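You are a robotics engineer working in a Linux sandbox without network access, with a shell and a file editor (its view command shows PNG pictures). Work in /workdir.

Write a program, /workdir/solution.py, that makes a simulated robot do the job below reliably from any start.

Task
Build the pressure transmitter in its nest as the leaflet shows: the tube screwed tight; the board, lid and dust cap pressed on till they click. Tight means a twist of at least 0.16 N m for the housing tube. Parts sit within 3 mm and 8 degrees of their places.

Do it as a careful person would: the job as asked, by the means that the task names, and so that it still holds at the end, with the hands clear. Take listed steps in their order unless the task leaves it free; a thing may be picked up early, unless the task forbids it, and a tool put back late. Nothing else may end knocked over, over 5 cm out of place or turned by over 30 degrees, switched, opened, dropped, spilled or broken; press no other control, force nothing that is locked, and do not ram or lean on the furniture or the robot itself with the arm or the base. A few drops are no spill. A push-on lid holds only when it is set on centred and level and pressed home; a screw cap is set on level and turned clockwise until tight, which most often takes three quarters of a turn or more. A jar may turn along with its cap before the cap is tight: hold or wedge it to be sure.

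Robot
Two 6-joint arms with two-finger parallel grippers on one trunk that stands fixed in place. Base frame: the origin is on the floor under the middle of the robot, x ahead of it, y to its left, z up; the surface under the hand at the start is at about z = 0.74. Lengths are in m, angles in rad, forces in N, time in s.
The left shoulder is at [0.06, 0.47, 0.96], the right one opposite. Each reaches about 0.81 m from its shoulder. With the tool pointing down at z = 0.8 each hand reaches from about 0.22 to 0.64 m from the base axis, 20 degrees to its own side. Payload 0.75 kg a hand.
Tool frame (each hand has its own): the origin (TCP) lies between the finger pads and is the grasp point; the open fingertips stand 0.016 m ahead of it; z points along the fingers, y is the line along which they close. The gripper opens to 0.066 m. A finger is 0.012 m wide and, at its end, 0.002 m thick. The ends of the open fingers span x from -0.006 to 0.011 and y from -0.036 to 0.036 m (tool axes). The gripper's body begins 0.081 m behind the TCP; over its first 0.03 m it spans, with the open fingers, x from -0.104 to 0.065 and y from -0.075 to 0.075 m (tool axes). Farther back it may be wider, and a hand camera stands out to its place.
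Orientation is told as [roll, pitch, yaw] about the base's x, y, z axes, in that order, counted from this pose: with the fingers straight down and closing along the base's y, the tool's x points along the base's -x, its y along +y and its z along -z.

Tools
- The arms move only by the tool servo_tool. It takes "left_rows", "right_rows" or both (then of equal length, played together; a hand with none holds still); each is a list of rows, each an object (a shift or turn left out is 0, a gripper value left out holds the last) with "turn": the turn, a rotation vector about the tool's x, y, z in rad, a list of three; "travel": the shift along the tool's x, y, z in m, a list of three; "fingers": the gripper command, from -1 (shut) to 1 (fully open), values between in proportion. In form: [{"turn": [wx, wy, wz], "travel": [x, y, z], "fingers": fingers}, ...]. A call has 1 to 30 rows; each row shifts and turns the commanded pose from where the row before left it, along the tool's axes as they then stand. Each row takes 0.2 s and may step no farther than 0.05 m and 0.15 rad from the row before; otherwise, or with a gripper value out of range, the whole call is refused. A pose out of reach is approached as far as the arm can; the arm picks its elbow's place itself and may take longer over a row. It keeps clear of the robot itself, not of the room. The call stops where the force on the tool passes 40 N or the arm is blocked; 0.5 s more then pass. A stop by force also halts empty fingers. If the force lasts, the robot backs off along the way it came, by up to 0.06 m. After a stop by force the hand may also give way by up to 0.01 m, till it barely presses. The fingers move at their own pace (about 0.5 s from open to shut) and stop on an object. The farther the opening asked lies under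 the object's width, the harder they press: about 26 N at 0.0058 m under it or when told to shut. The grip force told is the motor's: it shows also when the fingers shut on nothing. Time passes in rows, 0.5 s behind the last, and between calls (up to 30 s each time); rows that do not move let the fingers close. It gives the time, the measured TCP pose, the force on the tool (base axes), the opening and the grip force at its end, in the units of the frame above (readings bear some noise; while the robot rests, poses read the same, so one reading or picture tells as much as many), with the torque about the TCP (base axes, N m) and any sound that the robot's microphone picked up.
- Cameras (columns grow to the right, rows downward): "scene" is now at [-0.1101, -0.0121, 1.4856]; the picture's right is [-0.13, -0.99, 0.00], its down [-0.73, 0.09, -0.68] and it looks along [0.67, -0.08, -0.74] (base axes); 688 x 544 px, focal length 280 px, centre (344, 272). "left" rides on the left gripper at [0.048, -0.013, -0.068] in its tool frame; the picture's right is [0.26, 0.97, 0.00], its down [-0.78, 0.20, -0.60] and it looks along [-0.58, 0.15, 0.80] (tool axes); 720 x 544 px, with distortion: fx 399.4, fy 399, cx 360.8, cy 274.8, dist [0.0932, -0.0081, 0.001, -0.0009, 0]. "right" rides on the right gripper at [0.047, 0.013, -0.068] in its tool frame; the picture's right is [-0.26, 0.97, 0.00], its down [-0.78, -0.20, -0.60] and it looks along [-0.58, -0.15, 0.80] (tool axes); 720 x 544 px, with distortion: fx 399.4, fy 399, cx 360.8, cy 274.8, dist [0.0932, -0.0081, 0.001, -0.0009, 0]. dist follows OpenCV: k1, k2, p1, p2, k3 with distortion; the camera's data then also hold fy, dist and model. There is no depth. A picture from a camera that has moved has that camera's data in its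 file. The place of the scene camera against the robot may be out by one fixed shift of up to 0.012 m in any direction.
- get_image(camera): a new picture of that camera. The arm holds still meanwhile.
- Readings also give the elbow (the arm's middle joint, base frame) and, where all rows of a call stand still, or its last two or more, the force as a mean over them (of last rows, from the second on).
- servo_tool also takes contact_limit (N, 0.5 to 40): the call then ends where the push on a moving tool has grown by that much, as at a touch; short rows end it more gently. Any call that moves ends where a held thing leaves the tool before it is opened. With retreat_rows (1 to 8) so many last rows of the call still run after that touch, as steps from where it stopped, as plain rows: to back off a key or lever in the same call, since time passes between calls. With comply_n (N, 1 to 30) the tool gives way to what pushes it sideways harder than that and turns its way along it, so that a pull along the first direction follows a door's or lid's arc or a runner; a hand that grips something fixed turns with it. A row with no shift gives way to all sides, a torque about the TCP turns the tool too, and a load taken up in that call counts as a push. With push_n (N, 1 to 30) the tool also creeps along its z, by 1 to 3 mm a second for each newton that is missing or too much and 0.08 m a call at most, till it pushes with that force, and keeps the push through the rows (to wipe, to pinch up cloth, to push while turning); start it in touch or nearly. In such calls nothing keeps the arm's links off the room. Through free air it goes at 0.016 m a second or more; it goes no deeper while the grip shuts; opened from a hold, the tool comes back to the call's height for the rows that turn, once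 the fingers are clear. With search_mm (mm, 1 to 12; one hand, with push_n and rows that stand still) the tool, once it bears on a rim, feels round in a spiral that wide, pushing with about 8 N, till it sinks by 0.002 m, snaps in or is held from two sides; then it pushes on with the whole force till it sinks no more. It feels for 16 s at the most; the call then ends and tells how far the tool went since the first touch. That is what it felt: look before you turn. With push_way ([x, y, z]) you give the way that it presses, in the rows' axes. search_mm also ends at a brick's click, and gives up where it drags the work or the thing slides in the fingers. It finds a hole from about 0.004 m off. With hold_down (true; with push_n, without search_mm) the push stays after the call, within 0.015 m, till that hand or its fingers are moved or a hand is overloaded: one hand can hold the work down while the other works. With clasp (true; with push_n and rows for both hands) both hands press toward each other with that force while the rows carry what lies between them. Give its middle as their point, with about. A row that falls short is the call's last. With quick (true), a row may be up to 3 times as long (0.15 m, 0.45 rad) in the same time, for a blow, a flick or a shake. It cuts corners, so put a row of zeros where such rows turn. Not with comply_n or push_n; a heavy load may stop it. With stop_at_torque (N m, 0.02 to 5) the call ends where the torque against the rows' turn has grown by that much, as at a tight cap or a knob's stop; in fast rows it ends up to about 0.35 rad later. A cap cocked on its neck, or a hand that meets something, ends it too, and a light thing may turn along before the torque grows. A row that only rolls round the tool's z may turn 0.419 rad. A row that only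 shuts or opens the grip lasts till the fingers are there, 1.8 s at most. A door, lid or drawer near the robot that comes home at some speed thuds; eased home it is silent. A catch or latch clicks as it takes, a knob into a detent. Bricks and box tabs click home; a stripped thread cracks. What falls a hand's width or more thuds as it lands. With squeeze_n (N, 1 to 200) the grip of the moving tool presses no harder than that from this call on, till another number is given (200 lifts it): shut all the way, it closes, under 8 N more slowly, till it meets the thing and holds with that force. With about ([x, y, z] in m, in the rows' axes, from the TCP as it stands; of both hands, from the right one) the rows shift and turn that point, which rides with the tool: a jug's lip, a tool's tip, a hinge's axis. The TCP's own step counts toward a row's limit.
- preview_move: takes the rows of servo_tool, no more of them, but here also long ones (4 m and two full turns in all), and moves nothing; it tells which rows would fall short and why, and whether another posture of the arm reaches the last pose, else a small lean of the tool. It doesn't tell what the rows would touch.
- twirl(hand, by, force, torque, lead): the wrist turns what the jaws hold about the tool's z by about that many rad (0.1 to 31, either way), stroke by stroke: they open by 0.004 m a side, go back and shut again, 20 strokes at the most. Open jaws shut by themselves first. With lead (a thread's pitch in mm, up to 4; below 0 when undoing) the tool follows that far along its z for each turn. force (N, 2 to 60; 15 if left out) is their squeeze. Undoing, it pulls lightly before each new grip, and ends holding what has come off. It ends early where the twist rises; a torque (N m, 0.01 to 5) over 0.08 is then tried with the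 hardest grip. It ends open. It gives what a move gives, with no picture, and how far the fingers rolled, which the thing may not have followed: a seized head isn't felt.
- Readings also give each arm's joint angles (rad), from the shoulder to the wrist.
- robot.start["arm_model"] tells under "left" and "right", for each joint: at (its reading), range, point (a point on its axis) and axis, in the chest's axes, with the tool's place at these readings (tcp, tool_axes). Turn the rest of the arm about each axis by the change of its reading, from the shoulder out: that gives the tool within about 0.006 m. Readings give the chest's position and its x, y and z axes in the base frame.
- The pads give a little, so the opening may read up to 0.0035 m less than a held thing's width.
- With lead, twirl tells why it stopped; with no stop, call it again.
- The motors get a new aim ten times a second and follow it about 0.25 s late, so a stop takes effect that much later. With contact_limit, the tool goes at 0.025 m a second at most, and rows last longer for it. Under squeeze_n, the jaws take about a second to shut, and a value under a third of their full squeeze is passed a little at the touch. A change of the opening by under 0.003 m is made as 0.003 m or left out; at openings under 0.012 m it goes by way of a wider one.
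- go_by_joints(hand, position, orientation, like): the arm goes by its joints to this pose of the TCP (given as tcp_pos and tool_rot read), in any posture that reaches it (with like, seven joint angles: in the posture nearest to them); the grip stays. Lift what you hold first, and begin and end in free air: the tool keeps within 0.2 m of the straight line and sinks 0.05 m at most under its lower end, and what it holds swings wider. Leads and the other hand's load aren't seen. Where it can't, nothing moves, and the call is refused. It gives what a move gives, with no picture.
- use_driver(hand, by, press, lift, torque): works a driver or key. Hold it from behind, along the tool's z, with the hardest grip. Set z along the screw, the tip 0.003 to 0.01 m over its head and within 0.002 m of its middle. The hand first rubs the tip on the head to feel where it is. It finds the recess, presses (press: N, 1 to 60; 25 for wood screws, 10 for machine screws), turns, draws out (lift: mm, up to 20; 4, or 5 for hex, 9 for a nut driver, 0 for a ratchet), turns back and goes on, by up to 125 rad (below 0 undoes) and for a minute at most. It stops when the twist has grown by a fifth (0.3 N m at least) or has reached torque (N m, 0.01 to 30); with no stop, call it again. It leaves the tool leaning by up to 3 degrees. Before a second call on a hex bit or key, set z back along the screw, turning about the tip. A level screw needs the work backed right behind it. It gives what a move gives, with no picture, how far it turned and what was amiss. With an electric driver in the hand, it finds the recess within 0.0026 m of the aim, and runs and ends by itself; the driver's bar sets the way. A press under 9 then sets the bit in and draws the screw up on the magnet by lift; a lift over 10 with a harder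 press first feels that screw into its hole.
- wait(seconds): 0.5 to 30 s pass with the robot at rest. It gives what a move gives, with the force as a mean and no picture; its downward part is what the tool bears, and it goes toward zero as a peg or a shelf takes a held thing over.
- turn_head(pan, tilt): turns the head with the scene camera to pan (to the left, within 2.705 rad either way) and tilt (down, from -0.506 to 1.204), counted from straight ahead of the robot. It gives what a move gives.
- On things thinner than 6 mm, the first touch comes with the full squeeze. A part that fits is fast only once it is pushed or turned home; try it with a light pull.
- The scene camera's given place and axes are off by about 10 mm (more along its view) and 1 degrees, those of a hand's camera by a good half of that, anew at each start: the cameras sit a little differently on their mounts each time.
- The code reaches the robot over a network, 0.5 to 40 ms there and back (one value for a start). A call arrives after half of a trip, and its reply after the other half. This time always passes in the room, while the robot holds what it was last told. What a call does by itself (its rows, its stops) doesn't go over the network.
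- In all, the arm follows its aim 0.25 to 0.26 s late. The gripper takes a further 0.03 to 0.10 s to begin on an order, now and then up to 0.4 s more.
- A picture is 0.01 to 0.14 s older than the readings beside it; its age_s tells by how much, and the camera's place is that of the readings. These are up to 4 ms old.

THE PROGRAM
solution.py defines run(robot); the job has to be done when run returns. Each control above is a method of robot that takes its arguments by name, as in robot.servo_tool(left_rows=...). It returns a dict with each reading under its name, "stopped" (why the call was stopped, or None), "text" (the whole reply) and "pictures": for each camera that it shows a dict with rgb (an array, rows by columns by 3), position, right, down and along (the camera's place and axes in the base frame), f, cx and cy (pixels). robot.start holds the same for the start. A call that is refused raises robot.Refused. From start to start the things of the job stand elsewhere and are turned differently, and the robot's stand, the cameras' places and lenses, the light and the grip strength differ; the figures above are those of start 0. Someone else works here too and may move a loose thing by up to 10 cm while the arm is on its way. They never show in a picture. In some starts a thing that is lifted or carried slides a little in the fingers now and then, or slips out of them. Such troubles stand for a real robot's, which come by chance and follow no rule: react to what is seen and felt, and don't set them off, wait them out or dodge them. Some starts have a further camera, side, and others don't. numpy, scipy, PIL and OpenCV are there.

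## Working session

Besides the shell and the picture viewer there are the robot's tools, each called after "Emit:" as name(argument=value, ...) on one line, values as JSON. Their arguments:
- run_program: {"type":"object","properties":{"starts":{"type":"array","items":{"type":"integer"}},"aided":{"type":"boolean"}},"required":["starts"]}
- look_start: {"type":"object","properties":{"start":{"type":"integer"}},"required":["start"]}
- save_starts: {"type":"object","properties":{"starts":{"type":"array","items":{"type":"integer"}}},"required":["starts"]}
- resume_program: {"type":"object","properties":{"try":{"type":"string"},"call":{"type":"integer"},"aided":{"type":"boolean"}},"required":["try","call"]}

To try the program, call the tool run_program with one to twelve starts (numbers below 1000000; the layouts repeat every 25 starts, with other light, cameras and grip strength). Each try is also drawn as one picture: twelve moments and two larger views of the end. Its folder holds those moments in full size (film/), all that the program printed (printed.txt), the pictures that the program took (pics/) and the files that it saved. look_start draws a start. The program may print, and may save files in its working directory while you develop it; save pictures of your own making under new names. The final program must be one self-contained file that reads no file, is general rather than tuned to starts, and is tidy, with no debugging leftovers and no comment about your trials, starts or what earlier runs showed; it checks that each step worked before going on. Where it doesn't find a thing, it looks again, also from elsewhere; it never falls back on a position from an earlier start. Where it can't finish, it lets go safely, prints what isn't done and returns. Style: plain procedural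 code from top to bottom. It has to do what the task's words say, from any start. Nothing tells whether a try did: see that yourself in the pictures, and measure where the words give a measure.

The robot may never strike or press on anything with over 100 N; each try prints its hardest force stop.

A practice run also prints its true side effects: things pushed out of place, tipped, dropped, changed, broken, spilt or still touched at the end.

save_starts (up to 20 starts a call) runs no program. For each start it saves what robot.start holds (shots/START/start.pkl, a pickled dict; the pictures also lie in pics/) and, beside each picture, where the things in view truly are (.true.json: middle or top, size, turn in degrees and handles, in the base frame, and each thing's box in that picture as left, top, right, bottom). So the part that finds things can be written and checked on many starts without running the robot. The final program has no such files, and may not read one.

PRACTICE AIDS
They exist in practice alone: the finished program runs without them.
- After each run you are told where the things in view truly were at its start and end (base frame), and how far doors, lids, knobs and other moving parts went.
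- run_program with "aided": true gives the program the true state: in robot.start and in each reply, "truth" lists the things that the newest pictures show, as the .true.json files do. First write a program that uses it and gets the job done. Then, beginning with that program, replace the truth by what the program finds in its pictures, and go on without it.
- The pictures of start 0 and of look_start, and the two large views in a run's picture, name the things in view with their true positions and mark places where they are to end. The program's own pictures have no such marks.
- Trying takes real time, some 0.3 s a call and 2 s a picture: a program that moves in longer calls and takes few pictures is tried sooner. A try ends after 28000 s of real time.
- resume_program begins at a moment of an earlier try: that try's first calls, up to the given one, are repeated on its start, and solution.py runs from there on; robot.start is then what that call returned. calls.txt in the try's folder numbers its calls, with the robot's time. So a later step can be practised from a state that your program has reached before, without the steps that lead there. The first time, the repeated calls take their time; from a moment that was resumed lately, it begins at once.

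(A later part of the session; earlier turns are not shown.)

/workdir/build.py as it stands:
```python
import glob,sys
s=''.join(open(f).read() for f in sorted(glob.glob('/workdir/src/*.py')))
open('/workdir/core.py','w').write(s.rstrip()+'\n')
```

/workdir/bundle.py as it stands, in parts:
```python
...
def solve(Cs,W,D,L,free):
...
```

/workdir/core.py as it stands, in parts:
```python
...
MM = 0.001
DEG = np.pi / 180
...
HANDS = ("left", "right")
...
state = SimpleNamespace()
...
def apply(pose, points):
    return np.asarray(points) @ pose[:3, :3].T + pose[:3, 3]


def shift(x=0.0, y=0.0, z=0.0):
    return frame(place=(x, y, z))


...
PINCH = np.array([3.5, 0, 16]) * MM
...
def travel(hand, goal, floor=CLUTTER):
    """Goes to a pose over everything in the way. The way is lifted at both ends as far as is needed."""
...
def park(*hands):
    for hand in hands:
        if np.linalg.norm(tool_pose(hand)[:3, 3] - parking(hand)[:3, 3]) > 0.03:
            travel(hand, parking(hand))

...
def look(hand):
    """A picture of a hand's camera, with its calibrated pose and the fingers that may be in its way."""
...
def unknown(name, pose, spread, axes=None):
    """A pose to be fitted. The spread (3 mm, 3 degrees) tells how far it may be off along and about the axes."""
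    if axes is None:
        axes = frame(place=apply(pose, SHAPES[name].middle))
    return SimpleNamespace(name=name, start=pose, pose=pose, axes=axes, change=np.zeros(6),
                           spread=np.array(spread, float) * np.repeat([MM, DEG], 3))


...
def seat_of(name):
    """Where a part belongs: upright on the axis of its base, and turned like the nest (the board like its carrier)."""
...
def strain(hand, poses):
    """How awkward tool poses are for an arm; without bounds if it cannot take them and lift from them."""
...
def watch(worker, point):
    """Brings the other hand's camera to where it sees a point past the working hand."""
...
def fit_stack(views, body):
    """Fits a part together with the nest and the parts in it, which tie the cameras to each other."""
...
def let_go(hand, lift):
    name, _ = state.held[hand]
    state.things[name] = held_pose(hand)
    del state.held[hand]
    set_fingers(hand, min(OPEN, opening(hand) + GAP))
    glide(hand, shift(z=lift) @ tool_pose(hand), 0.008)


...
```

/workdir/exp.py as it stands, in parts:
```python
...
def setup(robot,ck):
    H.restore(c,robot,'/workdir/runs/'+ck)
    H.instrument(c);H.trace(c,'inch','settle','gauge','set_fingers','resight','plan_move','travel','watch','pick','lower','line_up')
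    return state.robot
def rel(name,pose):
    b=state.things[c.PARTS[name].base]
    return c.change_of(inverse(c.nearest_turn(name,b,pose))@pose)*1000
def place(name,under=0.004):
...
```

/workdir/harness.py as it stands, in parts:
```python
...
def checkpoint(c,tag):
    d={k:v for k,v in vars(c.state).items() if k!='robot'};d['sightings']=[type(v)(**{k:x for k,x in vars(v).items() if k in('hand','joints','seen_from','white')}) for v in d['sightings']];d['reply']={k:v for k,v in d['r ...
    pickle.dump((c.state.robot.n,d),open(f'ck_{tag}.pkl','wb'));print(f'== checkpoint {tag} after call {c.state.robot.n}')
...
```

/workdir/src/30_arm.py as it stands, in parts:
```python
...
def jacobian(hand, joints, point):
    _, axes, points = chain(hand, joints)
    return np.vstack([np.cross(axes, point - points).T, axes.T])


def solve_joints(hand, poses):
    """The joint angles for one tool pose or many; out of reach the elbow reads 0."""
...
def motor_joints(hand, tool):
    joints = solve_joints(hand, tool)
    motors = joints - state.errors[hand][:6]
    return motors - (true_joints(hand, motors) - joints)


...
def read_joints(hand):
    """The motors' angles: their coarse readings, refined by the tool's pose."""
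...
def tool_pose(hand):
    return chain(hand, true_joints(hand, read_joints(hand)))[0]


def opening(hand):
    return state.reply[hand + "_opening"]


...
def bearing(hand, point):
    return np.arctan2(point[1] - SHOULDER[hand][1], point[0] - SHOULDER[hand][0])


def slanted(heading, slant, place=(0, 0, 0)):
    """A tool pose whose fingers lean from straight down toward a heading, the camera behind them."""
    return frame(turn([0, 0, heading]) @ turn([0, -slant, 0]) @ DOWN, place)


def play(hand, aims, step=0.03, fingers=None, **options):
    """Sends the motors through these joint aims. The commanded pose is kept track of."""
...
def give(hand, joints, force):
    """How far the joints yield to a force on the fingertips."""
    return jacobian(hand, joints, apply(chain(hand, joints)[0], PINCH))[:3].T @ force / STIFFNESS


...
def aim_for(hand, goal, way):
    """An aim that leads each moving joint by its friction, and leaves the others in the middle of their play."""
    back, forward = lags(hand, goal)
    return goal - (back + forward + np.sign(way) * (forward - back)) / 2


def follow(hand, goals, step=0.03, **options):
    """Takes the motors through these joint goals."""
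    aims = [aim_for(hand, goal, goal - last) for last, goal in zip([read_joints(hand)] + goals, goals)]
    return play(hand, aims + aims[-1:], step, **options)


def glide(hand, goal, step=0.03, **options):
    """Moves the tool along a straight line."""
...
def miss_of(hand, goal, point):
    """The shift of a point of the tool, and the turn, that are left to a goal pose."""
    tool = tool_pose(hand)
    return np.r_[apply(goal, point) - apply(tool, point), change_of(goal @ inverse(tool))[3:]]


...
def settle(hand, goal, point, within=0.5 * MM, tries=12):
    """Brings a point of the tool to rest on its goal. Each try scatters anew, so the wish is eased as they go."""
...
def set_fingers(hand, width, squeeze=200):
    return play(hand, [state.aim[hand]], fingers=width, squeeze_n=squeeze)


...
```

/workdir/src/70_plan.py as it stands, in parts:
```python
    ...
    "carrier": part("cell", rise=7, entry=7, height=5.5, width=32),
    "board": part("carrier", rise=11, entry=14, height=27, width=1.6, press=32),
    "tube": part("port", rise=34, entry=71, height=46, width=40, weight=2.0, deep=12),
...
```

```bash
cd /workdir; cat runs/025_start1/log.txt | cut -c1-130; ls runs/025_start1/fits
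```

```text
332 plan_move   tube 10.12 right q [0.18 0.73 1.75 0.85 1.06 0.75] [ 0.65  0.91  1.1   0.96  1.01 -1.68]
333 set_fingers right True 0.0660 -> 0.0659 0.0N
334 travel right True 
335 resight  True tube [ 419.55 -258.33  757.97]
336 set_fingers right True 0.0659 -> 0.0659 0.0N
338 resight  True tube [ 419.55 -258.31  758.19]
339 set_fingers right True 0.0510 -> 0.0509 0.1N
340 inch right True [-0.3  1.4 -0.1  1.5 -0.2 -1. ] z791.8 push 0 F[5.2, 0.1, -1.6] w50.9 clicks 0
341 inch right True [ 0.4  0.2 -0.1  1.  -0.7 -3.4] z791.8 push 0 F[-2.7, -1.8, -1.2] w50.9 clicks 0
341 settle right True [ 0.42  0.18 -0.09  1.   -0.69 -3.43]
343 inch right True [-1.1  0.4  0.   0.2  3.2 -0.4] z749.3 push 0 F[-4.2, 0.3, 3.7] w50.9 clicks 0
344 inch right True [-0.8  0.4 -0.1 -0.   1.  -2.6] z749.4 push 0 F[-0.9, -0.4, -0.2] w50.9 clicks 0
345 inch right True [ -0.5   0.2  -1.7  -3.   -1.2 -11.2] z751.1 push 0 F[-5.8, -0.3, 0.8] w50.9 clicks 0
346 inch right True [-1.4 -0.4 -1.8 -6.7  3.1 -7.4] z751.2 push 0 F[4.0, 1.0, -0.1] w50.9 clicks 0
347 inch right True [-1.6 -0.4 -1.3 -6.6  5.  -4. ] z750.6 push 0 F[3.8, 1.3, 1.4] w50.9 clicks 0
348 inch right True [-0.2 -0.1  0.3 -2.6 -3.6 -3.3] z749.0 push 0 F[-3.7, -1.7, 1.8] w50.9 clicks 0
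348 settle right True [-0.19 -0.08  0.27 -2.57 -3.6  -3.26]
349 set_fingers right True 0.0000 -> 0.0390 33.8N
350 pick right True 
TRUTH housing tube [0.413, -0.259, 0.779] -32.0 92 [0.757, 0.802]
352 travel right True 
353 set_fingers left True 0.0660 -> 0.0659 0.2N
354 travel left True 
354 watch right True 
TRUTH housing tube [0.452, 0.002, 0.912] -73.0 1 [0.872, 0.953]
356 inch right True [-0.8 -0.7 -8.6 -0.4  2.4  3.8] z866.6 push 0 F[1.6, 0.7, 1.0] w38.6 clicks 0
357 inch right True [ 0.1  0.4 -2.   2.8  3.3  0.2] z859.9 push 0 F[1.6, 0.5, 1.4] w38.6 clicks 0
358 inch right True [ 0.5 -1.1 -0.9 -2.8 -0.6  3.5] z858.9 push 0 F[-4.3, -3.4, 0.0] w38.6 clicks 0
359 inch right True [-1.3  1.  -0.9 -3.2  1.9  2.1] z858.8 push 0 F[1.9, 0.8, -3.1] w38.6 clicks 0
360 inch right True [ 0.2 -1.3 -0.3 -0.8  8.1 -1.7] z858.2 push 0 F[0.7, 1.2, -3.2] w38.6 clicks 0
361 inch right True [ 1.7  0.4 -0.3  2.4 -1.  -4.7] z858.2 push 0 F[-3.6, -2.7, -2.9] w38.6 clicks 0
362 inch right True [ 1.6  0.2 -0.6  2.1 -1.6 -4. ] z858.5 push 0 F[-4.8, -3.6, -3.4] w38.6 clicks 0
363 inch right True [ 0.5  0.3 -0.6  2.7  1.3 -1. ] z858.6 push 0 F[-6.2, -3.9, 0.2] w38.6 clicks 0
363 settle right True [ 0.53  0.31 -0.63  2.75  1.27 -1.  ]
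365 gauge right True rel [-0.86  0.78 74.19 -5.6   1.1  -0.01] intool [4.81 0.37 3.29] axis [-740.75   -0.46 -671.78]
366 inch right True [ 0.1 -0.1 -1.4 -0.7  0.4 -4.1] z859.3 push 0 F[-12.7, -8.4, -1.2] w38.6 clicks 0
367 inch right True [-0.3 -0.8 -0.7 -4.1  2.2 -4.7] z858.6 push 0 F[-3.7, -2.4, 0.9] w38.6 clicks 0
368 inch right True [ 0.2 -0.6 -0.4 -2.7 -2.8 -1. ] z858.2 push 0 F[8.7, 6.5, -1.3] w38.6 clicks 0
368 settle right True [ 0.17 -0.55 -0.38 -2.74 -2.82 -1.04]
370 gauge right True rel [ 0.46  0.12 74.48  2.49 -2.41 -0.  ] intool [4.8  0.47 3.21] axis [-741.42   -0.98 -671.04]
370 line_up right True 
371 inch right True [ 0.3 -0.4 -1.9 -1.7 -0.2 -2. ] z858.4 push 0 F[0.1, -0.5, 0.8] w38.6 clicks 0
372 inch right True [-0.1  1.4  3.2  7.6  3.9 -7.4] z853.4 push 2 F[-5.9, -2.4, -0.7] w38.6 clicks 0
373 inch right True [-0.4 -1.3 -1.7 -6.1  0.8 -2.5] z853.3 push 0 F[1.6, 2.4, 1.0] w38.6 clicks 0
374 inch right True [ 0.8  1.7  0.3 10.3 -4.9 -3.1] z851.3 push 2 F[-1.5, -0.6, -2.0] w38.6 clicks 0
375 inch right True [ 0.6  0.   1.2 -3.2  0.6  0.3] z848.3 push 0 F[7.0, 4.9, -2.4] w38.6 clicks 0
376 inch right True [-0.4 -0.8 -0.2 -5.5 -1.2 10.2] z846.7 push 0 F[-8.1, -5.4, -0.9] w38.6 clicks 0
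377 inch right True [-0.5 -0.5 -0.6 -6.   4.2  1.9] z845.5 push 0 F[-2.1, -1.3, 0.5] w38.6 clicks 0
378 inch right True [-0.2 -0.3 -0.1 -4.3  3.   0.9] z843.8 push 0 F[-5.3, -4.3, -0.4] w38.6 clicks 0
379 inch right True [-0.3 -0.4 -1.5 -4.6  3.7 -0.2] z843.4 push 0 F[-3.1, -2.7, 0.3] w38.6 clicks 0
380 inch right True [ 0.1  0.5  1.4 -0.5  5.9 -6.3] z840.3 push 2 F[-0.9, -1.0, 1.9] w38.6 clicks 0
381 inch right True [-0.1 -0.9 -1.6 -7.   5.1 -4.4] z840.0 push 0 F[-2.6, -1.2, 1.6] w38.6 clicks 0
382 inch right True [ 0.8  1.6  2.7  3.5  2.5 -3.2] z835.5 push 2 F[-6.4, -5.2, 0.0] w38.6 clicks 0
383 inch right True [-0.  -0.9 -1.1 -6.8 -2.8  7.3] z834.7 push 0 F[-2.3, -3.0, 0.7] w38.6 clicks 0
384 inch right True [ 0.2 -0.8 -0.4 -6.7 -1.8  3.1] z833.3 push 0 F[-0.9, 0.1, 1.8] w38.6 clicks 0
385 inch right True [ 0.1 -0.7 -1.5 -7.7  2.4 -1. ] z833.0 push 0 F[1.2, 0.7, 0.5] w38.6 clicks 0
386 inch right True [-0.3  0.8  1.8 -0.3  5.9 -4.7] z829.4 push 2 F[-1.5, -1.5, 0.9] w38.6 clicks 0
387 inch right True [ 0.7 -0.4  0.5 -3.8 -3.  -0.3] z827.1 push 0 F[-8.5, -6.3, 0.9] w38.6 clicks 0
388 inch right True [-0.7 -0.8 -1.7 -5.9  1.1  3.7] z827.0 push 0 F[-1.3, -1.2, 1.0] w38.6 clicks 0
389 inch right True [-0.2  1.3  1.4  2.5  2.5  0.2] z823.8 push 2 F[-0.2, 0.7, 1.1] w38.6 clicks 0
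390 inch right True [ -0.6  -1.7  -2.9 -12.6   2.8   2.4] z825.0 push 0 F[-0.2, -2.0, 0.7] w38.6 clicks 0
391 inch right True [ 0.6  1.6  0.6  3.1 -2.4 -0.4] z822.5 push 2 F[-1.2, 0.0, -3.7] w38.6 clicks 0
392 inch right True [ 0.4 -0.6 -0.8 -7.8  1.5 -4.1] z821.5 push 0 F[-5.6, -5.3, 0.5] w38.6 clicks 0
393 inch right True [-1.4 -1.2 -1.2 -9.5  8.6 -0.9] z820.9 push 0 F[1.5, 2.0, 1.2] w38.6 clicks 0
394 inch right True [ 0.8  1.   3.2  4.  -4.9 -0.1] z815.9 push 2 F[-4.1, -2.9, 0.7] w38.6 clicks 0
395 inch right True [ -1.2  -2.1  -2.4 -11.3   5.5   0.6] z816.5 push 0 F[1.2, 1.0, 2.6] w38.6 clicks 0
396 inch right True [ 0.2  0.7  0.1  0.9  0.4 -3.2] z814.6 push 2 F[6.6, 5.2, -2.9] w38.6 clicks 0
397 inch right True [ 0.  -1.5 -2.1 -8.  -2.2  2.7] z814.9 push 0 F[-1.9, -1.1, 1.4] w38.6 clicks 0
398 inch right True [ 1.2  1.4  0.9  5.4  1.2 -7.4] z812.2 push 2 F[5.4, 4.5, -2.2] w38.6 clicks 0
399 inch right True [-0.7 -1.3 -2.8 -6.5  2.8  4.1] z813.2 push 0 F[1.0, 0.6, 0.7] w38.6 clicks 0
400 inch right True [ 1.1  1.5  3.2  6.9 -1.8 -2.7] z808.2 push 2 F[-3.3, -1.6, 0.3] w38.6 clicks 0
401 inch right True [-0.8 -1.3 -3.2 -8.4  6.6 -0.1] z809.6 push 0 F[0.9, 0.9, 1.4] w38.6 clicks 0
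402 inch right True [ 1.   1.3  2.3  4.9 -2.4 -2.3] z805.4 push 2 F[-5.0, -2.9, 0.2] w38.6 clicks 0
403 inch right True [-0.1 -1.5 -1.6 -8.5  3.3 -0.5] z805.2 push 0 F[-3.3, -2.7, 2.1] w38.6 clicks 0
404 inch right True [-0.3  0.6  0.   4.3 -1.5  7.5] z803.4 push 2 F[1.6, 1.7, -2.3] w38.6 clicks 0
405 inch right True [-0.6 -1.1 -1.5 -5.7  5.4  0.4] z803.1 push 0 F[-5.1, -3.4, 0.5] w38.6 clicks 0
406 inch right True [  1.1   1.6   2.2   7.7   4.2 -10. ] z799.1 push 2 F[-5.8, -5.0, 0.8] w38.6 clicks 0
407 inch right True [-0.5 -1.1 -1.5 -3.5  2.4  3. ] z798.9 push 0 F[0.0, -0.6, 1.9] w38.6 clicks 0
408 inch right True [ 1.3  1.5  3.   8.4 -0.5 -5.1] z794.1 push 2 F[-8.2, -6.4, 1.0] w38.6 clicks 0
409 inch right True [-0.6 -0.8 -1.2 -3.2  6.3 -0.5] z793.5 push 0 F[-3.6, -3.2, 1.5] w38.6 clicks 0
410 inch right True [  1.3   0.8   2.    1.7   8.1 -10.8] z789.7 push 2 F[-4.1, -2.9, 0.2] w38.6 clicks 0
411 inch right True [ 0.9 -0.6 -1.2 -2.8 -1.1  4.2] z789.1 push 0 F[0.5, 0.6, 0.6] w38.6 clicks 0
412 inch right True [ 0.9 -1.2 -1.6 -5.2 -2.1  6. ] z789.0 push 0 F[3.8, 0.6, 3.8] w38.6 clicks 0
413 inch right True [ 0.8 -0.8 -1.8 -0.4  1.2 -7.8] z789.0 push 2 F[-12.2, -8.7, 3.5] w38.6 clicks 0
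414 inch right True [ 0.7 -0.7 -1.6 -0.4  1.5 -4.6] z788.8 push 3 F[6.1, 2.8, 7.9] w38.6 clicks 0
415 inch right True [ 0.8 -0.8 -1.9 -1.1  1.2 -3.3] z788.9 push 5 F[-8.1, -6.2, 10.0] w38.6 clicks 0
415 lower right 0.00506726947890801 
417 gauge right True rel [ 0.16  1.23  4.54  3.57 17.68 -0.11] intool [5.22 0.75 3.42] axis [-753.7    -5.84 -657.2 ]
rel to base [-0.1   1.13 38.53  0.27 26.1   0.17]
TRUTH pressure port [0.45, 0.0, 0.777] -90.0 0 [0.751, 0.803]
TRUTH housing tube [0.45, 0.0, 0.83] -73.0 0 [0.79, 0.87]
0335_005_tube.jpg
0338_010_tube.jpg
0365_017_tube.jpg
0370_024_tube.jpg
0417_031_tube.jpg
```

```bash
cd /workdir; cat > src/85_screw.py <<'EOF'

# ---------------------------------------------------------------- screwing

def plan_strokes():
    """The hand and the tool poses of one clockwise stroke about the tube's axis."""
    top, best = apply(state.things["tube"], [0, 0, 0.064]), (np.inf, None, None)
    for hand, half, slant in itertools.product(HANDS, (75, 60, 45, 30), range(0, 50, 4)):
        poses = np.array([slanted(bearing(hand, top) + angle * DEG, slant * DEG, top) @ shift(*-PINCH)
                          for angle in range(half, -half - 1, -5)])
        cost = strain(hand, poses).mean() + 40 / half
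        if cost < best[0]:
            best = cost, hand, poses
    return best[1:]


def twist(hand):
    """The clockwise torque with which the wrist turns the fingers."""
    return -np.dot(state.reply[hand + "_torque"], tool_pose(hand)[:3, 2])
EOF
python3 build.py; cat > solution.py <<'EOF'
import sys; sys.path.insert(0,'/workdir')
from exp import *
def run(robot):
    r=setup(robot,'025_start1/ck_on.pkl')
    name='tube';hand='right'
    c.let_go(hand,0.06); b=c.fit_stack([c.look(h) for h in c.HANDS],c.unknown(name,c.shift(z=4.7*MM)@c.seat_of(name),(.5,.5,1,1,1,.01)))
    H.log('rel to base',rel(name,b.pose),b.support)
    state.things[name]=c.shift(z=4.7*MM)@c.seat_of(name);state.built.append(name);H.tv(c,r,[name])
    hand,poses=c.plan_strokes();H.log(hand,len(poses),c.solve_joints(hand,poses[::6]))
    if hand!='right': c.park('right')
    c.set_fingers(hand,0.052)
    assert c.travel(hand,shift(z=0.035)@poses[0])
    c.settle(hand,shift(z=0.025)@poses[0],c.PINCH,1*MM);c.glide(hand,poses[0],0.008)
    H.checkpoint(c,'top')
    for k in range(5):
        c.settle(hand,poses[0],c.PINCH,1*MM)
        c.set_fingers(hand,0)
        qs=[c.motor_joints(hand,p) for p in poses]
        for i in range(1,len(qs),3):
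            goals=qs[i:i+3];last=qs[i-1]
            aims=[c.aim_for(hand,g,g-l)+c.give(hand,g,-4*c.UP) for l,g in zip([last]+goals,goals)]
            assert c.play(hand,aims+aims[-1:])
            m=c.miss_of(hand,poses[min(i+2,len(qs)-1)],c.PINCH)*1000
            H.log(r.n,k,i,'twist %.2f'%c.twist(hand),state.reply[hand+'_torque'],m.round(1),state.reply[hand+'_wrist_force'],c.opening(hand))
            if abs(c.twist(hand))>0.3: break
        H.tv(c,r,['tube','port'])
        if abs(c.twist(hand))>0.3: break
        c.set_fingers(hand,0.052)
        c.follow(hand,qs[::-1][::3]+qs[:1])
    H.checkpoint(c,'tight')
EOF
```

```text
(no output)
```

Emit:
resume_program(try="025_start1", call=418, aided=true)

```text
start 1: the program ran to its end; ended at 623 s after 89 calls; force stops 0; side effects: none; picture: runs/026_start1/film.png
truly, at the start (base frame, m): pressure port middle [0.543, 0.083, 0.766], turned -62.0 degrees; sealing gasket middle [0.438, 0.134, 0.772], turned -91.0 degrees; measuring cell middle [0.451, 0.256, 0.747], turned -76.0 degrees; board carrier middle [0.513, -0.044, 0.752], turned 55.0 degrees; circuit board middle [0.438, 0.099, 0.781], turned -91.0 degrees; housing tube middle [0.414, -0.259, 0.761], turned -66.0 degrees; connector lid middle [0.445, -0.16, 0.754], turned 113.0 degrees; dust cap middle [0.515, -0.115, 0.748], turned 138.0 degrees; parts holder middle [0.438, 0.144, 0.757], turned -91.0 degrees
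truly, at the end (base frame, m): pressure port middle [0.45, 0.0, 0.777], turned -92.0 degrees; housing tube middle [0.45, 0.0, 0.828], turned -167.0 degrees; connector lid middle [0.445, -0.16, 0.754], turned 113.0 degrees; dust cap middle [0.515, -0.115, 0.748], turned 138.0 degrees; parts holder middle [0.439, 0.143, 0.757], turned -90.0 degrees; transmitter leaflet middle [0.712, -0.105, 0.873], turned -88.0 degrees
== checkpoint top after call 433
== checkpoint tight after call 507
```

```bash
cd /workdir; cat runs/026_start1/log.txt | grep -v inch | cut -c1-130; ls runs/026_start1/fits
```

```text
419 set_fingers right True 0.0496 -> 0.0498 0.0N
rel to base [ 0.33  0.61 37.75  4.71  2.63 -0.  ] 0.6392405063291139
TRUTH housing tube [0.45, 0.0, 0.83] -75.0 0 [0.79, 0.87]
left 19 [[-0.94  0.93  0.74  0.22  1.29 -0.9 ]
 [-0.9   0.84  0.91  0.09  1.12 -0.31]
 [-0.84  0.84  0.91 -0.09  1.12  0.31]
 [-0.8   0.93  0.74 -0.22  1.29  0.9 ]]
424 travel right True 
425 set_fingers left True 0.0520 -> 0.0521 0.1N
426 travel left True 
432 settle left True [-0.07 -0.09  1.98 -3.4   1.77  4.12]
442 settle left True [-0.18 -0.8  -0.81 -2.34 -1.95  0.93]
443 set_fingers left True 0.0000 -> 0.0395 32.0N
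444 0 1 twist 0.03 [-0.03, -0.11, 0.03] [ 2.  -0.9 -1.2 -1.1 -0.8 -2.3] [8.2, -12.5, 2.5] 0.0395
445 0 4 twist 0.01 [0.25, 0.06, 0.06] [ 2.  -1.5 -1.4 -3.5  1.  -2.7] [10.6, -15.1, 5.6] 0.0395
446 0 7 twist 0.01 [0.22, 0.16, 0.02] [ 1.8 -2.1 -1.3 -5.3 -3.   1.7] [10.7, -13.7, 4.2] 0.0395
447 0 10 twist -0.02 [-0.18, -0.42, 0.06] [ 0.6  0.8 -0.6 -7.1  3.   8. ] [-9.3, 8.0, 6.6] 0.0395
448 0 13 twist -0.02 [-0.18, -0.41, 0.08] [ 0.8  0.9 -0.5 -4.9  5.4 11.3] [-9.5, 8.6, 7.7] 0.0395
449 0 16 twist -0.04 [-0.19, -0.39, 0.07] [ 1.   1.  -0.4 -6.1  5.2  8.7] [-10.3, 9.2, 6.8] 0.0395
TRUTH pressure port [0.45, 0.0, 0.777] -91.0 0 [0.751, 0.803]
TRUTH housing tube [0.45, 0.0, 0.829] -165.0 0 [0.789, 0.869]
451 set_fingers left True 0.0520 -> 0.0524 0.0N
454 settle left True [ 0.09 -0.83 -1.08 -5.53 -0.08  0.19]
455 set_fingers left True 0.0000 -> 0.0395 33.5N
456 1 1 twist 0.02 [0.22, 0.03, 0.08] [ 0.6 -1.6 -1.3  1.   1.3 -0.8] [10.9, -15.3, 4.8] 0.0395
457 1 4 twist 0.03 [0.28, 0.08, 0.08] [ 1.1 -1.3 -1.3 -7.   1.4 -4.6] [11.2, -15.2, 4.6] 0.0395
458 1 7 twist -0.01 [0.28, 0.06, 0.03] [ 1.1 -2.1 -1.7 -0.2  2.4 -0.1] [11.9, -13.8, 4.9] 0.0395
459 1 10 twist -0.02 [-0.03, -0.32, 0.06] [ 0.3  0.8 -0.6 -4.6  3.   3.6] [-10.2, 10.4, 9.6] 0.0393
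460 1 13 twist 0.04 [-0.18, -0.36, 0.13] [ 0.4  0.8 -0.6 -5.5  5.1  8.2] [-10.0, 9.4, 8.5] 0.0393
461 1 16 twist 0.06 [-0.19, -0.11, 0.1] [ 0.7  0.9 -0.5 -4.7  8.6 -2.3] [-12.0, 11.1, 7.9] 0.0393
TRUTH pressure port [0.45, 0.0, 0.777] -91.0 0 [0.751, 0.803]
TRUTH housing tube [0.45, 0.0, 0.829] 104.0 0 [0.789, 0.869]
463 set_fingers left True 0.0520 -> 0.0524 0.0N
466 settle left True [-0.45 -0.21 -0.62 -3.79 -0.53  5.74]
467 set_fingers left True 0.0000 -> 0.0393 32.8N
468 2 1 twist 0.04 [-0.24, -0.24, 0.0] [ 1.4 -1.  -1.2  0.1 -0.1 -1. ] [5.8, -6.8, 1.4] 0.0393
469 2 4 twist -0.00 [0.23, 0.01, 0.05] [ 1.5 -1.2 -1.2 -2.2 -0.2  3.7] [10.2, -16.2, 4.1] 0.0393
470 2 7 twist 0.04 [-0.05, -0.12, 0.06] [ 1.6 -1.8 -1.5 -1.8  1.9 -2.7] [5.9, -7.9, 2.0] 0.0393
471 2 10 twist -0.06 [-0.16, -0.44, 0.03] [-0.   1.3 -0.7  0.   5.7  5.8] [-8.3, 8.5, 7.0] 0.0393
472 2 13 twist 0.09 [-0.25, -0.05, 0.09] [ 0.5  1.4 -0.6 -1.7  5.7 -2. ] [-9.3, 8.3, 6.5] 0.0393
473 2 16 twist 0.06 [-0.03, -0.16, 0.11] [ 0.9  1.3 -0.6  0.1  8.   2.3] [-7.5, 5.6, 7.2] 0.0393
TRUTH pressure port [0.45, 0.0, 0.777] -91.0 0 [0.751, 0.803]
TRUTH housing tube [0.45, 0.0, 0.829] 14.0 0 [0.789, 0.869]
475 set_fingers left True 0.0520 -> 0.0524 0.0N
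483 settle left True [ 0.67 -0.58  1.92 -3.58 -0.4   5.11]
484 set_fingers left True 0.0000 -> 0.0395 33.1N
485 3 1 twist 0.02 [0.17, -0.02, 0.07] [ 1.9 -1.4  1.6 -2.3 -4.1 -1.4] [11.8, -16.6, 2.9] 0.0395
486 3 4 twist -0.01 [0.27, 0.11, 0.03] [ 2.1 -1.8  1.4 -6.2 -5.2 -3.1] [11.0, -14.0, 4.1] 0.0393
487 3 7 twist 0.02 [0.17, 0.08, 0.03] [ 1.5 -2.3  1.3 -4.6 -1.7  3.1] [11.1, -13.6, 3.3] 0.0393
488 3 10 twist -0.04 [-0.07, -0.4, 0.05] [ 0.6 -0.3  2.2 -5.4  2.3  7. ] [-7.3, 7.6, 5.2] 0.0393
489 3 13 twist -0.01 [-0.13, -0.45, 0.11] [ 0.6 -0.2  2.3 -3.9  4.5  9.3] [-8.6, 8.3, 5.1] 0.0393
490 3 16 twist -0.02 [-0.24, -0.47, 0.11] [ 0.7  0.1  2.4 -6.8  7.1  7.7] [-8.9, 8.4, 5.1] 0.0393
TRUTH pressure port [0.45, 0.0, 0.777] -92.0 0 [0.751, 0.803]
TRUTH housing tube [0.45, 0.0, 0.828] -76.0 0 [0.788, 0.868]
492 set_fingers left True 0.0520 -> 0.0524 0.2N
497 settle left True [ 0.48 -0.74  1.99 -1.75 -1.87  5.37]
498 set_fingers left True 0.0000 -> 0.0393 32.9N
499 4 1 twist -0.01 [0.18, 0.01, 0.04] [ 2.9 -2.   1.4 -1.3 -6.8 -1.5] [12.4, -16.5, 3.6] 0.0393
500 4 4 twist -0.03 [0.09, -0.08, 0.0] [ 2.8 -2.5  1.1 -6.  -6.  -0.4] [8.5, -13.0, 2.4] 0.0393
501 4 7 twist 0.00 [0.23, 0.06, 0.03] [ 2.1 -3.2  1.2 -4.  -3.3  2.1] [10.1, -12.2, 2.2] 0.0393
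502 4 10 twist -0.05 [-0.05, -0.39, 0.04] [ 0.7 -0.8  1.6 -9.5 -1.9  7.2] [-7.7, 9.0, 5.5] 0.0393
503 4 13 twist -0.04 [-0.08, -0.46, 0.08] [ 0.7 -0.5  1.8 -6.2  3.5  7.1] [-9.3, 7.6, 6.0] 0.0393
504 4 16 twist -0.04 [-0.24, -0.48, 0.1] [ 0.9 -0.1  2.  -7.   6.1  9.2] [-9.1, 7.6, 4.2] 0.0393
TRUTH pressure port [0.45, 0.0, 0.777] -92.0 0 [0.751, 0.803]
TRUTH housing tube [0.45, 0.0, 0.828] -167.0 0 [0.788, 0.868]
506 set_fingers left True 0.0520 -> 0.0524 0.0N
0422_007_tube.jpg
```

```bash
cd /workdir; cat > solution.py <<'EOF'
import sys; sys.path.insert(0,'/workdir')
from exp import *
def run(robot):
    r=setup(robot,'026_start1/ck_tight.pkl')
    hand,poses=c.plan_strokes()
    for k in range(12):
        H.checkpoint(c,f's{k}')
        c.settle(hand,poses[0],c.PINCH,1.5*MM)
        c.set_fingers(hand,0)
        qs=[c.motor_joints(hand,p) for p in poses]
        for i in range(1,len(qs),6):
            goals=qs[i:i+6];last=qs[i-1]
            aims=[c.aim_for(hand,g,g-l)+c.give(hand,g,-3*c.UP) for l,g in zip([last]+goals,goals)]
            ok=c.play(hand,aims+aims[-1:],stop_at_torque=0.25)
            m=c.miss_of(hand,poses[min(i+5,len(qs)-1)],c.PINCH)*1000
            H.log(r.n,k,i,'twist %.2f'%c.twist(hand),state.reply[hand+'_torque'],m.round(1),state.reply[hand+'_wrist_force'],c.opening(hand),state.reply['stopped'])
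            if abs(c.twist(hand))>0.3 or not ok: break
        H.tv(c,r,['tube','port'])
        if abs(c.twist(hand))>0.3 or not ok: break
        c.set_fingers(hand,0.052)
        c.follow(hand,qs[::-1][::3]+qs[:1])
    H.checkpoint(c,'tight')
EOF
```

```text
(no output)
```

Emit:
resume_program(try="026_start1", call=507, aided=true)

```text
start 1: the program ran to its end; ended at 738 s after 88 calls; force stops 0; side effects: tx tube is still touched; picture: runs/027_start1/film.png
truly, at the start (base frame, m): pressure port middle [0.543, 0.083, 0.766], turned -62.0 degrees; sealing gasket middle [0.438, 0.134, 0.772], turned -91.0 degrees; measuring cell middle [0.451, 0.256, 0.747], turned -76.0 degrees; board carrier middle [0.513, -0.044, 0.752], turned 55.0 degrees; circuit board middle [0.438, 0.099, 0.781], turned -91.0 degrees; housing tube middle [0.414, -0.259, 0.761], turned -66.0 degrees; connector lid middle [0.445, -0.16, 0.754], turned 113.0 degrees; dust cap middle [0.515, -0.115, 0.748], turned 138.0 degrees; parts holder middle [0.438, 0.144, 0.757], turned -91.0 degrees
truly, at the end (base frame, m): pressure port middle [0.45, 0.0, 0.777], turned -92.0 degrees; housing tube middle [0.45, 0.001, 0.826], turned -76.0 degrees; connector lid middle [0.445, -0.16, 0.754], turned 113.0 degrees; dust cap middle [0.515, -0.115, 0.748], turned 138.0 degrees; parts holder middle [0.439, 0.143, 0.757], turned -90.0 degrees; transmitter leaflet middle [0.712, -0.105, 0.873], turned -88.0 degrees
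== checkpoint s0 after call 507
== checkpoint s1 after call 521
== checkpoint s2 after call 532
== checkpoint s3 after call 540
== checkpoint s4 after call 556
== checkpoint s5 after call 570
== checkpoint s6 after call 582
the left arm stopped in row 6 (left hand): the torque grew by the amount asked; the commanded pose is now the measured one
== checkpoint tight after call 595
```

```bash
cd /workdir; cat runs/027_start1/log.txt | grep -v 'inch\|settle\|fingers' | cut -c1-230
```

```text
516 0 1 twist 0.02 [0.1, -0.05, 0.05] [ 2.8 -3.1  2.1 -8.3 -4.4 -3.7] [10.2, -13.5, 0.4] 0.0395 None
517 0 7 twist -0.02 [-0.1, -0.34, 0.05] [ 0.8 -1.4  2.9 -8.9 -1.9  3.9] [-3.8, 2.1, 5.1] 0.0393 None
518 0 13 twist -0.03 [-0.16, -0.5, 0.11] [ 0.  -2.   3.  -5.8  0.   9. ] [-8.8, 9.0, 1.8] 0.0393 None
TRUTH pressure port [0.45, 0.0, 0.777] -92.0 1 [0.751, 0.804]
TRUTH housing tube [0.45, 0.001, 0.828] 102.0 1 [0.787, 0.868]
527 1 1 twist 0.04 [0.11, -0.01, 0.07] [ 1.5 -2.2 -1.4  2.5 -5.1 -0.9] [8.2, -12.7, 2.3] 0.0393 None
528 1 7 twist 0.00 [-0.14, -0.26, 0.05] [ 0.7 -0.6 -1.  -4.8  0.4  0.3] [-7.3, 7.5, 6.7] 0.0391 None
529 1 13 twist -0.02 [-0.24, -0.43, 0.1] [ 1.  -1.  -0.9 -2.8  7.4  6.3] [-7.7, 7.4, 4.4] 0.0391 None
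TRUTH pressure port [0.45, 0.0, 0.777] -92.0 1 [0.751, 0.804]
TRUTH housing tube [0.45, 0.001, 0.827] 10.0 1 [0.787, 0.868]
535 2 1 twist -0.01 [0.31, 0.08, 0.05] [ 3.4 -2.7  1.2 -4.1 -6.6 -0.5] [12.4, -16.7, 2.4] 0.0391 None
536 2 7 twist -0.01 [0.2, 0.03, 0.0] [  1.   -1.1   2.  -10.8  -8.1  -0.2] [-0.6, 0.9, 7.6] 0.039 None
537 2 13 twist -0.06 [-0.19, -0.51, 0.09] [ 1.  -1.3  2.2 -6.3 -2.6  9.3] [-10.0, 10.3, 2.8] 0.039 None
TRUTH pressure port [0.45, 0.0, 0.777] -92.0 1 [0.751, 0.804]
TRUTH housing tube [0.45, 0.001, 0.827] -82.0 1 [0.787, 0.867]
551 3 1 twist 0.07 [0.0, 0.08, 0.06] [ 2.7 -1.1 -3.3  3.   2.4 -6.5] [11.5, -15.6, 3.5] 0.039 None
552 3 7 twist 0.03 [-0.04, -0.16, 0.07] [ 1.4 -0.3 -2.9 -3.5 -0.3 -0.7] [-7.7, 7.2, 8.2] 0.039 None
553 3 13 twist 0.01 [-0.13, -0.22, 0.08] [ 1.4 -0.1 -2.7 -0.2  2.4 -2.8] [-9.2, 7.1, 8.4] 0.039 None
TRUTH pressure port [0.45, 0.0, 0.777] -92.0 0 [0.751, 0.803]
TRUTH housing tube [0.45, 0.0, 0.826] -172.0 0 [0.786, 0.867]
565 4 1 twist -0.02 [0.21, 0.04, 0.02] [ 2.8 -3.  -2.6 -1.2 -2.4 -0.4] [10.1, -13.9, 4.0] 0.039 None
566 4 7 twist 0.01 [-0.04, -0.28, 0.08] [ 0.7 -0.7 -1.8 -9.  -0.7  0.6] [-6.3, 6.1, 8.3] 0.039 None
567 4 13 twist -0.00 [0.08, -0.27, 0.07] [ 0.6 -1.1 -1.7 -3.1  4.5  8. ] [-1.2, 0.2, 8.4] 0.039 None
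TRUTH pressure port [0.45, 0.0, 0.777] -92.0 1 [0.751, 0.804]
TRUTH housing tube [0.45, 0.001, 0.826] 96.0 1 [0.786, 0.867]
577 5 1 twist 0.03 [0.28, 0.12, 0.08] [ 2.7 -2.  -1.9 -9.1 -1.7 -2.6] [9.5, -13.7, 5.7] 0.039 None
578 5 7 twist -0.03 [-0.06, -0.36, 0.05] [ 0.5 -0.8 -1.1 -9.2  0.9  4.6] [-8.7, 8.3, 7.0] 0.039 None
579 5 13 twist -0.03 [-0.13, -0.43, 0.09] [ 0.4 -0.4 -1.2 -7.3  7.7 12.1] [-9.0, 8.5, 6.1] 0.039 None
TRUTH pressure port [0.45, 0.0, 0.777] -92.0 1 [0.751, 0.804]
TRUTH housing tube [0.45, 0.001, 0.826] 5.0 1 [0.785, 0.866]
592 6 1 twist 0.01 [0.2, 0.01, 0.05] [ 2.9 -2.6 -0.5 -6.1 -7.7 -2.7] [10.6, -16.1, 4.3] 0.039 None
593 6 7 twist 0.04 [-0.07, -0.03, 0.04] [ 0.9 -2.5  0.1 -5.  -4.5 -8.3] [-6.4, 6.9, 7.0] 0.039 None
594 6 13 twist 0.01 [0.13, 0.1, -0.02] [   0.7   -2.1    0.1   -7.9   -2.2 -128.6] [1.7, -1.1, 0.7] 0.039 stopped in row 6 (left hand): the torque grew by the amount asked; the commanded pose is now the measured one
TRUTH pressure port [0.45, 0.0, 0.777] -92.0 1 [0.751, 0.804]
TRUTH housing tube [0.45, 0.001, 0.826] -76.0 1 [0.785, 0.866]
```

```bash
cd /workdir; cat > solution.py <<'EOF'
import sys; sys.path.insert(0,'/workdir')
from exp import *
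def run(robot):
    r=setup(robot,'027_start1/ck_tight.pkl')
    hand='left';T=c.tool_pose(hand);p=c.apply(T,c.PINCH);q=c.read_joints(hand)
    J=c.jacobian(hand,q,p)
    dq=np.linalg.solve(J,[0,0,0,0,0,-1.0])
    for tq in np.arange(0,1.6,0.1):
        aim=c.aim_for(hand,q,np.zeros(6))+J[3:].T@(-tq*c.UP)/c.STIFFNESS
        ok=c.play(hand,[aim]*4)
        H.log(r.n,'%.1f'%tq,'twist %.2f'%c.twist(hand),state.reply[hand+'_torque'],(c.miss_of(hand,T,c.PINCH)*1000).round(1),state.reply[hand+'_wrist_force'],c.opening(hand),state.reply['stopped'])
        if not ok: break
    H.tv(c,r,['tube','port'])
EOF
```

```text
(no output)
```

Emit:
resume_program(try="027_start1", call=595, aided=true)

```text
start 1: the program ran to its end; ended at 759 s after 17 calls; force stops 0; side effects: tx tube is still touched; picture: runs/028_start1/film.png
truly, at the start (base frame, m): pressure port middle [0.543, 0.083, 0.766], turned -62.0 degrees; sealing gasket middle [0.438, 0.134, 0.772], turned -91.0 degrees; measuring cell middle [0.451, 0.256, 0.747], turned -76.0 degrees; board carrier middle [0.513, -0.044, 0.752], turned 55.0 degrees; circuit board middle [0.438, 0.099, 0.781], turned -91.0 degrees; housing tube middle [0.414, -0.259, 0.761], turned -66.0 degrees; connector lid middle [0.445, -0.16, 0.754], turned 113.0 degrees; dust cap middle [0.515, -0.115, 0.748], turned 138.0 degrees; parts holder middle [0.438, 0.144, 0.757], turned -91.0 degrees
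truly, at the end (base frame, m): pressure port middle [0.45, 0.0, 0.78], turned -92.0 degrees; circuit board middle [0.45, 0.002, 0.84], turned -89.0 degrees; housing tube middle [0.449, 0.001, 0.828], turned -77.0 degrees; connector lid middle [0.445, -0.16, 0.754], turned 113.0 degrees; dust cap middle [0.515, -0.115, 0.748], turned 138.0 degrees; parts holder middle [0.439, 0.143, 0.757], turned -90.0 degrees; transmitter leaflet middle [0.712, -0.105, 0.873], turned -88.0 degrees
```

```bash
cd /workdir; cat runs/028_start1/log.txt | cut -c1-230
```

```text
596 0.0 twist -0.05 [-0.22, -0.36, 0.05] [-0.  -0.1 -2.8 -1.  -2.3 -0.1] [-6.6, 5.2, -9.4] 0.039 None
597 0.1 twist 0.04 [-0.17, -0.12, 0.07] [-0.1  0.  -3.2 -0.8 -1.2  3.5] [-6.0, 8.0, -8.9] 0.039 None
598 0.2 twist 0.07 [-0.09, -0.14, 0.11] [-0.   0.1 -3.2 -0.6 -1.2  3.6] [-4.3, 5.7, -6.7] 0.039 None
599 0.3 twist 0.18 [0.34, 0.27, 0.12] [-0.2  0.1 -2.9  0.4  0.7  4.5] [13.9, -15.0, -1.8] 0.039 None
600 0.4 twist 0.31 [0.25, 0.2, 0.27] [-0.1 -0.  -2.9  0.1  0.4  4.6] [11.7, -12.7, -4.2] 0.039 None
601 0.5 twist 0.39 [0.33, 0.12, 0.37] [-0.1  0.  -2.9  1.9 -0.   4.5] [14.9, -15.4, -2.8] 0.039 None
602 0.6 twist 0.45 [0.23, -0.01, 0.47] [-0.  -0.1 -2.9  3.1 -0.8  5.7] [10.5, -12.5, -5.5] 0.039 None
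603 0.7 twist 0.56 [-0.17, 0.01, 0.58] [ 0.  -0.1 -2.9  1.6  0.7  6.9] [4.9, -7.1, -6.9] 0.039 None
604 0.8 twist 0.65 [-0.22, -0.03, 0.68] [ 0.1 -0.2 -2.9  1.1  0.8  8.4] [4.6, -4.8, -6.9] 0.039 None
605 0.9 twist 0.64 [-0.29, -0.14, 0.7] [ 0.3 -0.4 -2.7 -0.   1.9 17.7] [-0.4, 1.3, -9.8] 0.039 None
606 1.0 twist 0.68 [-0.26, -0.14, 0.74] [ 0.4 -0.6 -2.7 -1.9  3.3 21.3] [-0.7, -0.7, -9.7] 0.039 None
607 1.1 twist 0.73 [0.03, 0.28, 0.68] [ 0.6 -0.6 -2.7 -3.2  4.5 23.1] [6.9, -7.4, -4.4] 0.039 None
608 1.2 twist 0.82 [-0.09, 0.15, 0.81] [ 0.7 -0.6 -2.7 -3.2  5.9 29. ] [2.3, -3.0, -7.0] 0.039 None
609 1.3 twist 0.83 [-0.27, -0.04, 0.87] [ 0.7 -0.6 -2.8 -3.7  7.4 33.6] [0.0, 0.3, -7.8] 0.039 None
610 1.4 twist 0.82 [-0.26, -0.02, 0.85] [ 0.8 -0.6 -3.  -4.6  8.9 37. ] [-0.4, 0.1, -7.6] 0.039 None
611 1.5 twist 0.66 [-0.28, -0.04, 0.69] [ 1.  -0.9 -3.1 -6.3 15.8 68.5] [-4.7, 4.9, -8.9] 0.0391 None
TRUTH pressure port [0.45, 0.0, 0.78] -92.0 2 [0.753, 0.807]
TRUTH housing tube [0.449, 0.001, 0.828] -77.0 2 [0.788, 0.869]
```

```bash
cd /workdir; sed -i 's/press=32/press=27/' src/70_plan.py; python3 build.py; cat > solution.py <<'EOF'
import sys; sys.path.insert(0,'/workdir')
from exp import *
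def run(robot):
    r=setup(robot,'027_start1/ck_tight.pkl')
    hand='left';name='tube'
    c.set_fingers(hand,0.052);c.glide(hand,shift(z=0.04)@c.tool_pose(hand),0.008)
    c.watch('left',c.seat_of(name)[:3,3]+[0,0,0.04])
    b=c.fit_stack([c.look(h) for h in c.HANDS],c.unknown(name,c.seat_of(name),(.5,.5,1,1,1,.01)))
    H.log('rel to base',rel(name,b.pose),b.support);state.things[name]=b.pose
    c.park(*c.HANDS);H.checkpoint(c,'tube')
    place('lid',0.004) and place('cap',0.004)
EOF
```

```text
(no output)
```

Emit:
resume_program(try="027_start1", call=595, aided=true)

```text
start 1: the program ran to its end; ended at 861 s after 101 calls; force stops 0; side effects: none; picture: runs/029_start1/film.png
truly, at the start (base frame, m): pressure port middle [0.543, 0.083, 0.766], turned -62.0 degrees; sealing gasket middle [0.438, 0.134, 0.772], turned -91.0 degrees; measuring cell middle [0.451, 0.256, 0.747], turned -76.0 degrees; board carrier middle [0.513, -0.044, 0.752], turned 55.0 degrees; circuit board middle [0.438, 0.099, 0.781], turned -91.0 degrees; housing tube middle [0.414, -0.259, 0.761], turned -66.0 degrees; connector lid middle [0.445, -0.16, 0.754], turned 113.0 degrees; dust cap middle [0.515, -0.115, 0.748], turned 138.0 degrees; parts holder middle [0.438, 0.144, 0.757], turned -91.0 degrees
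truly, at the end (base frame, m): pressure port middle [0.45, 0.0, 0.777], turned -92.0 degrees; housing tube middle [0.45, 0.0, 0.825], turned -76.0 degrees; connector lid middle [0.45, 0.0, 0.873], turned 112.0 degrees; dust cap middle [0.516, -0.112, 0.748], turned 135.0 degrees; transmitter leaflet middle [0.712, -0.105, 0.873], turned -88.0 degrees; parts holder middle [0.439, 0.143, 0.757], turned -90.0 degrees
== checkpoint tube after call 603
== checkpoint lid after call 678
```

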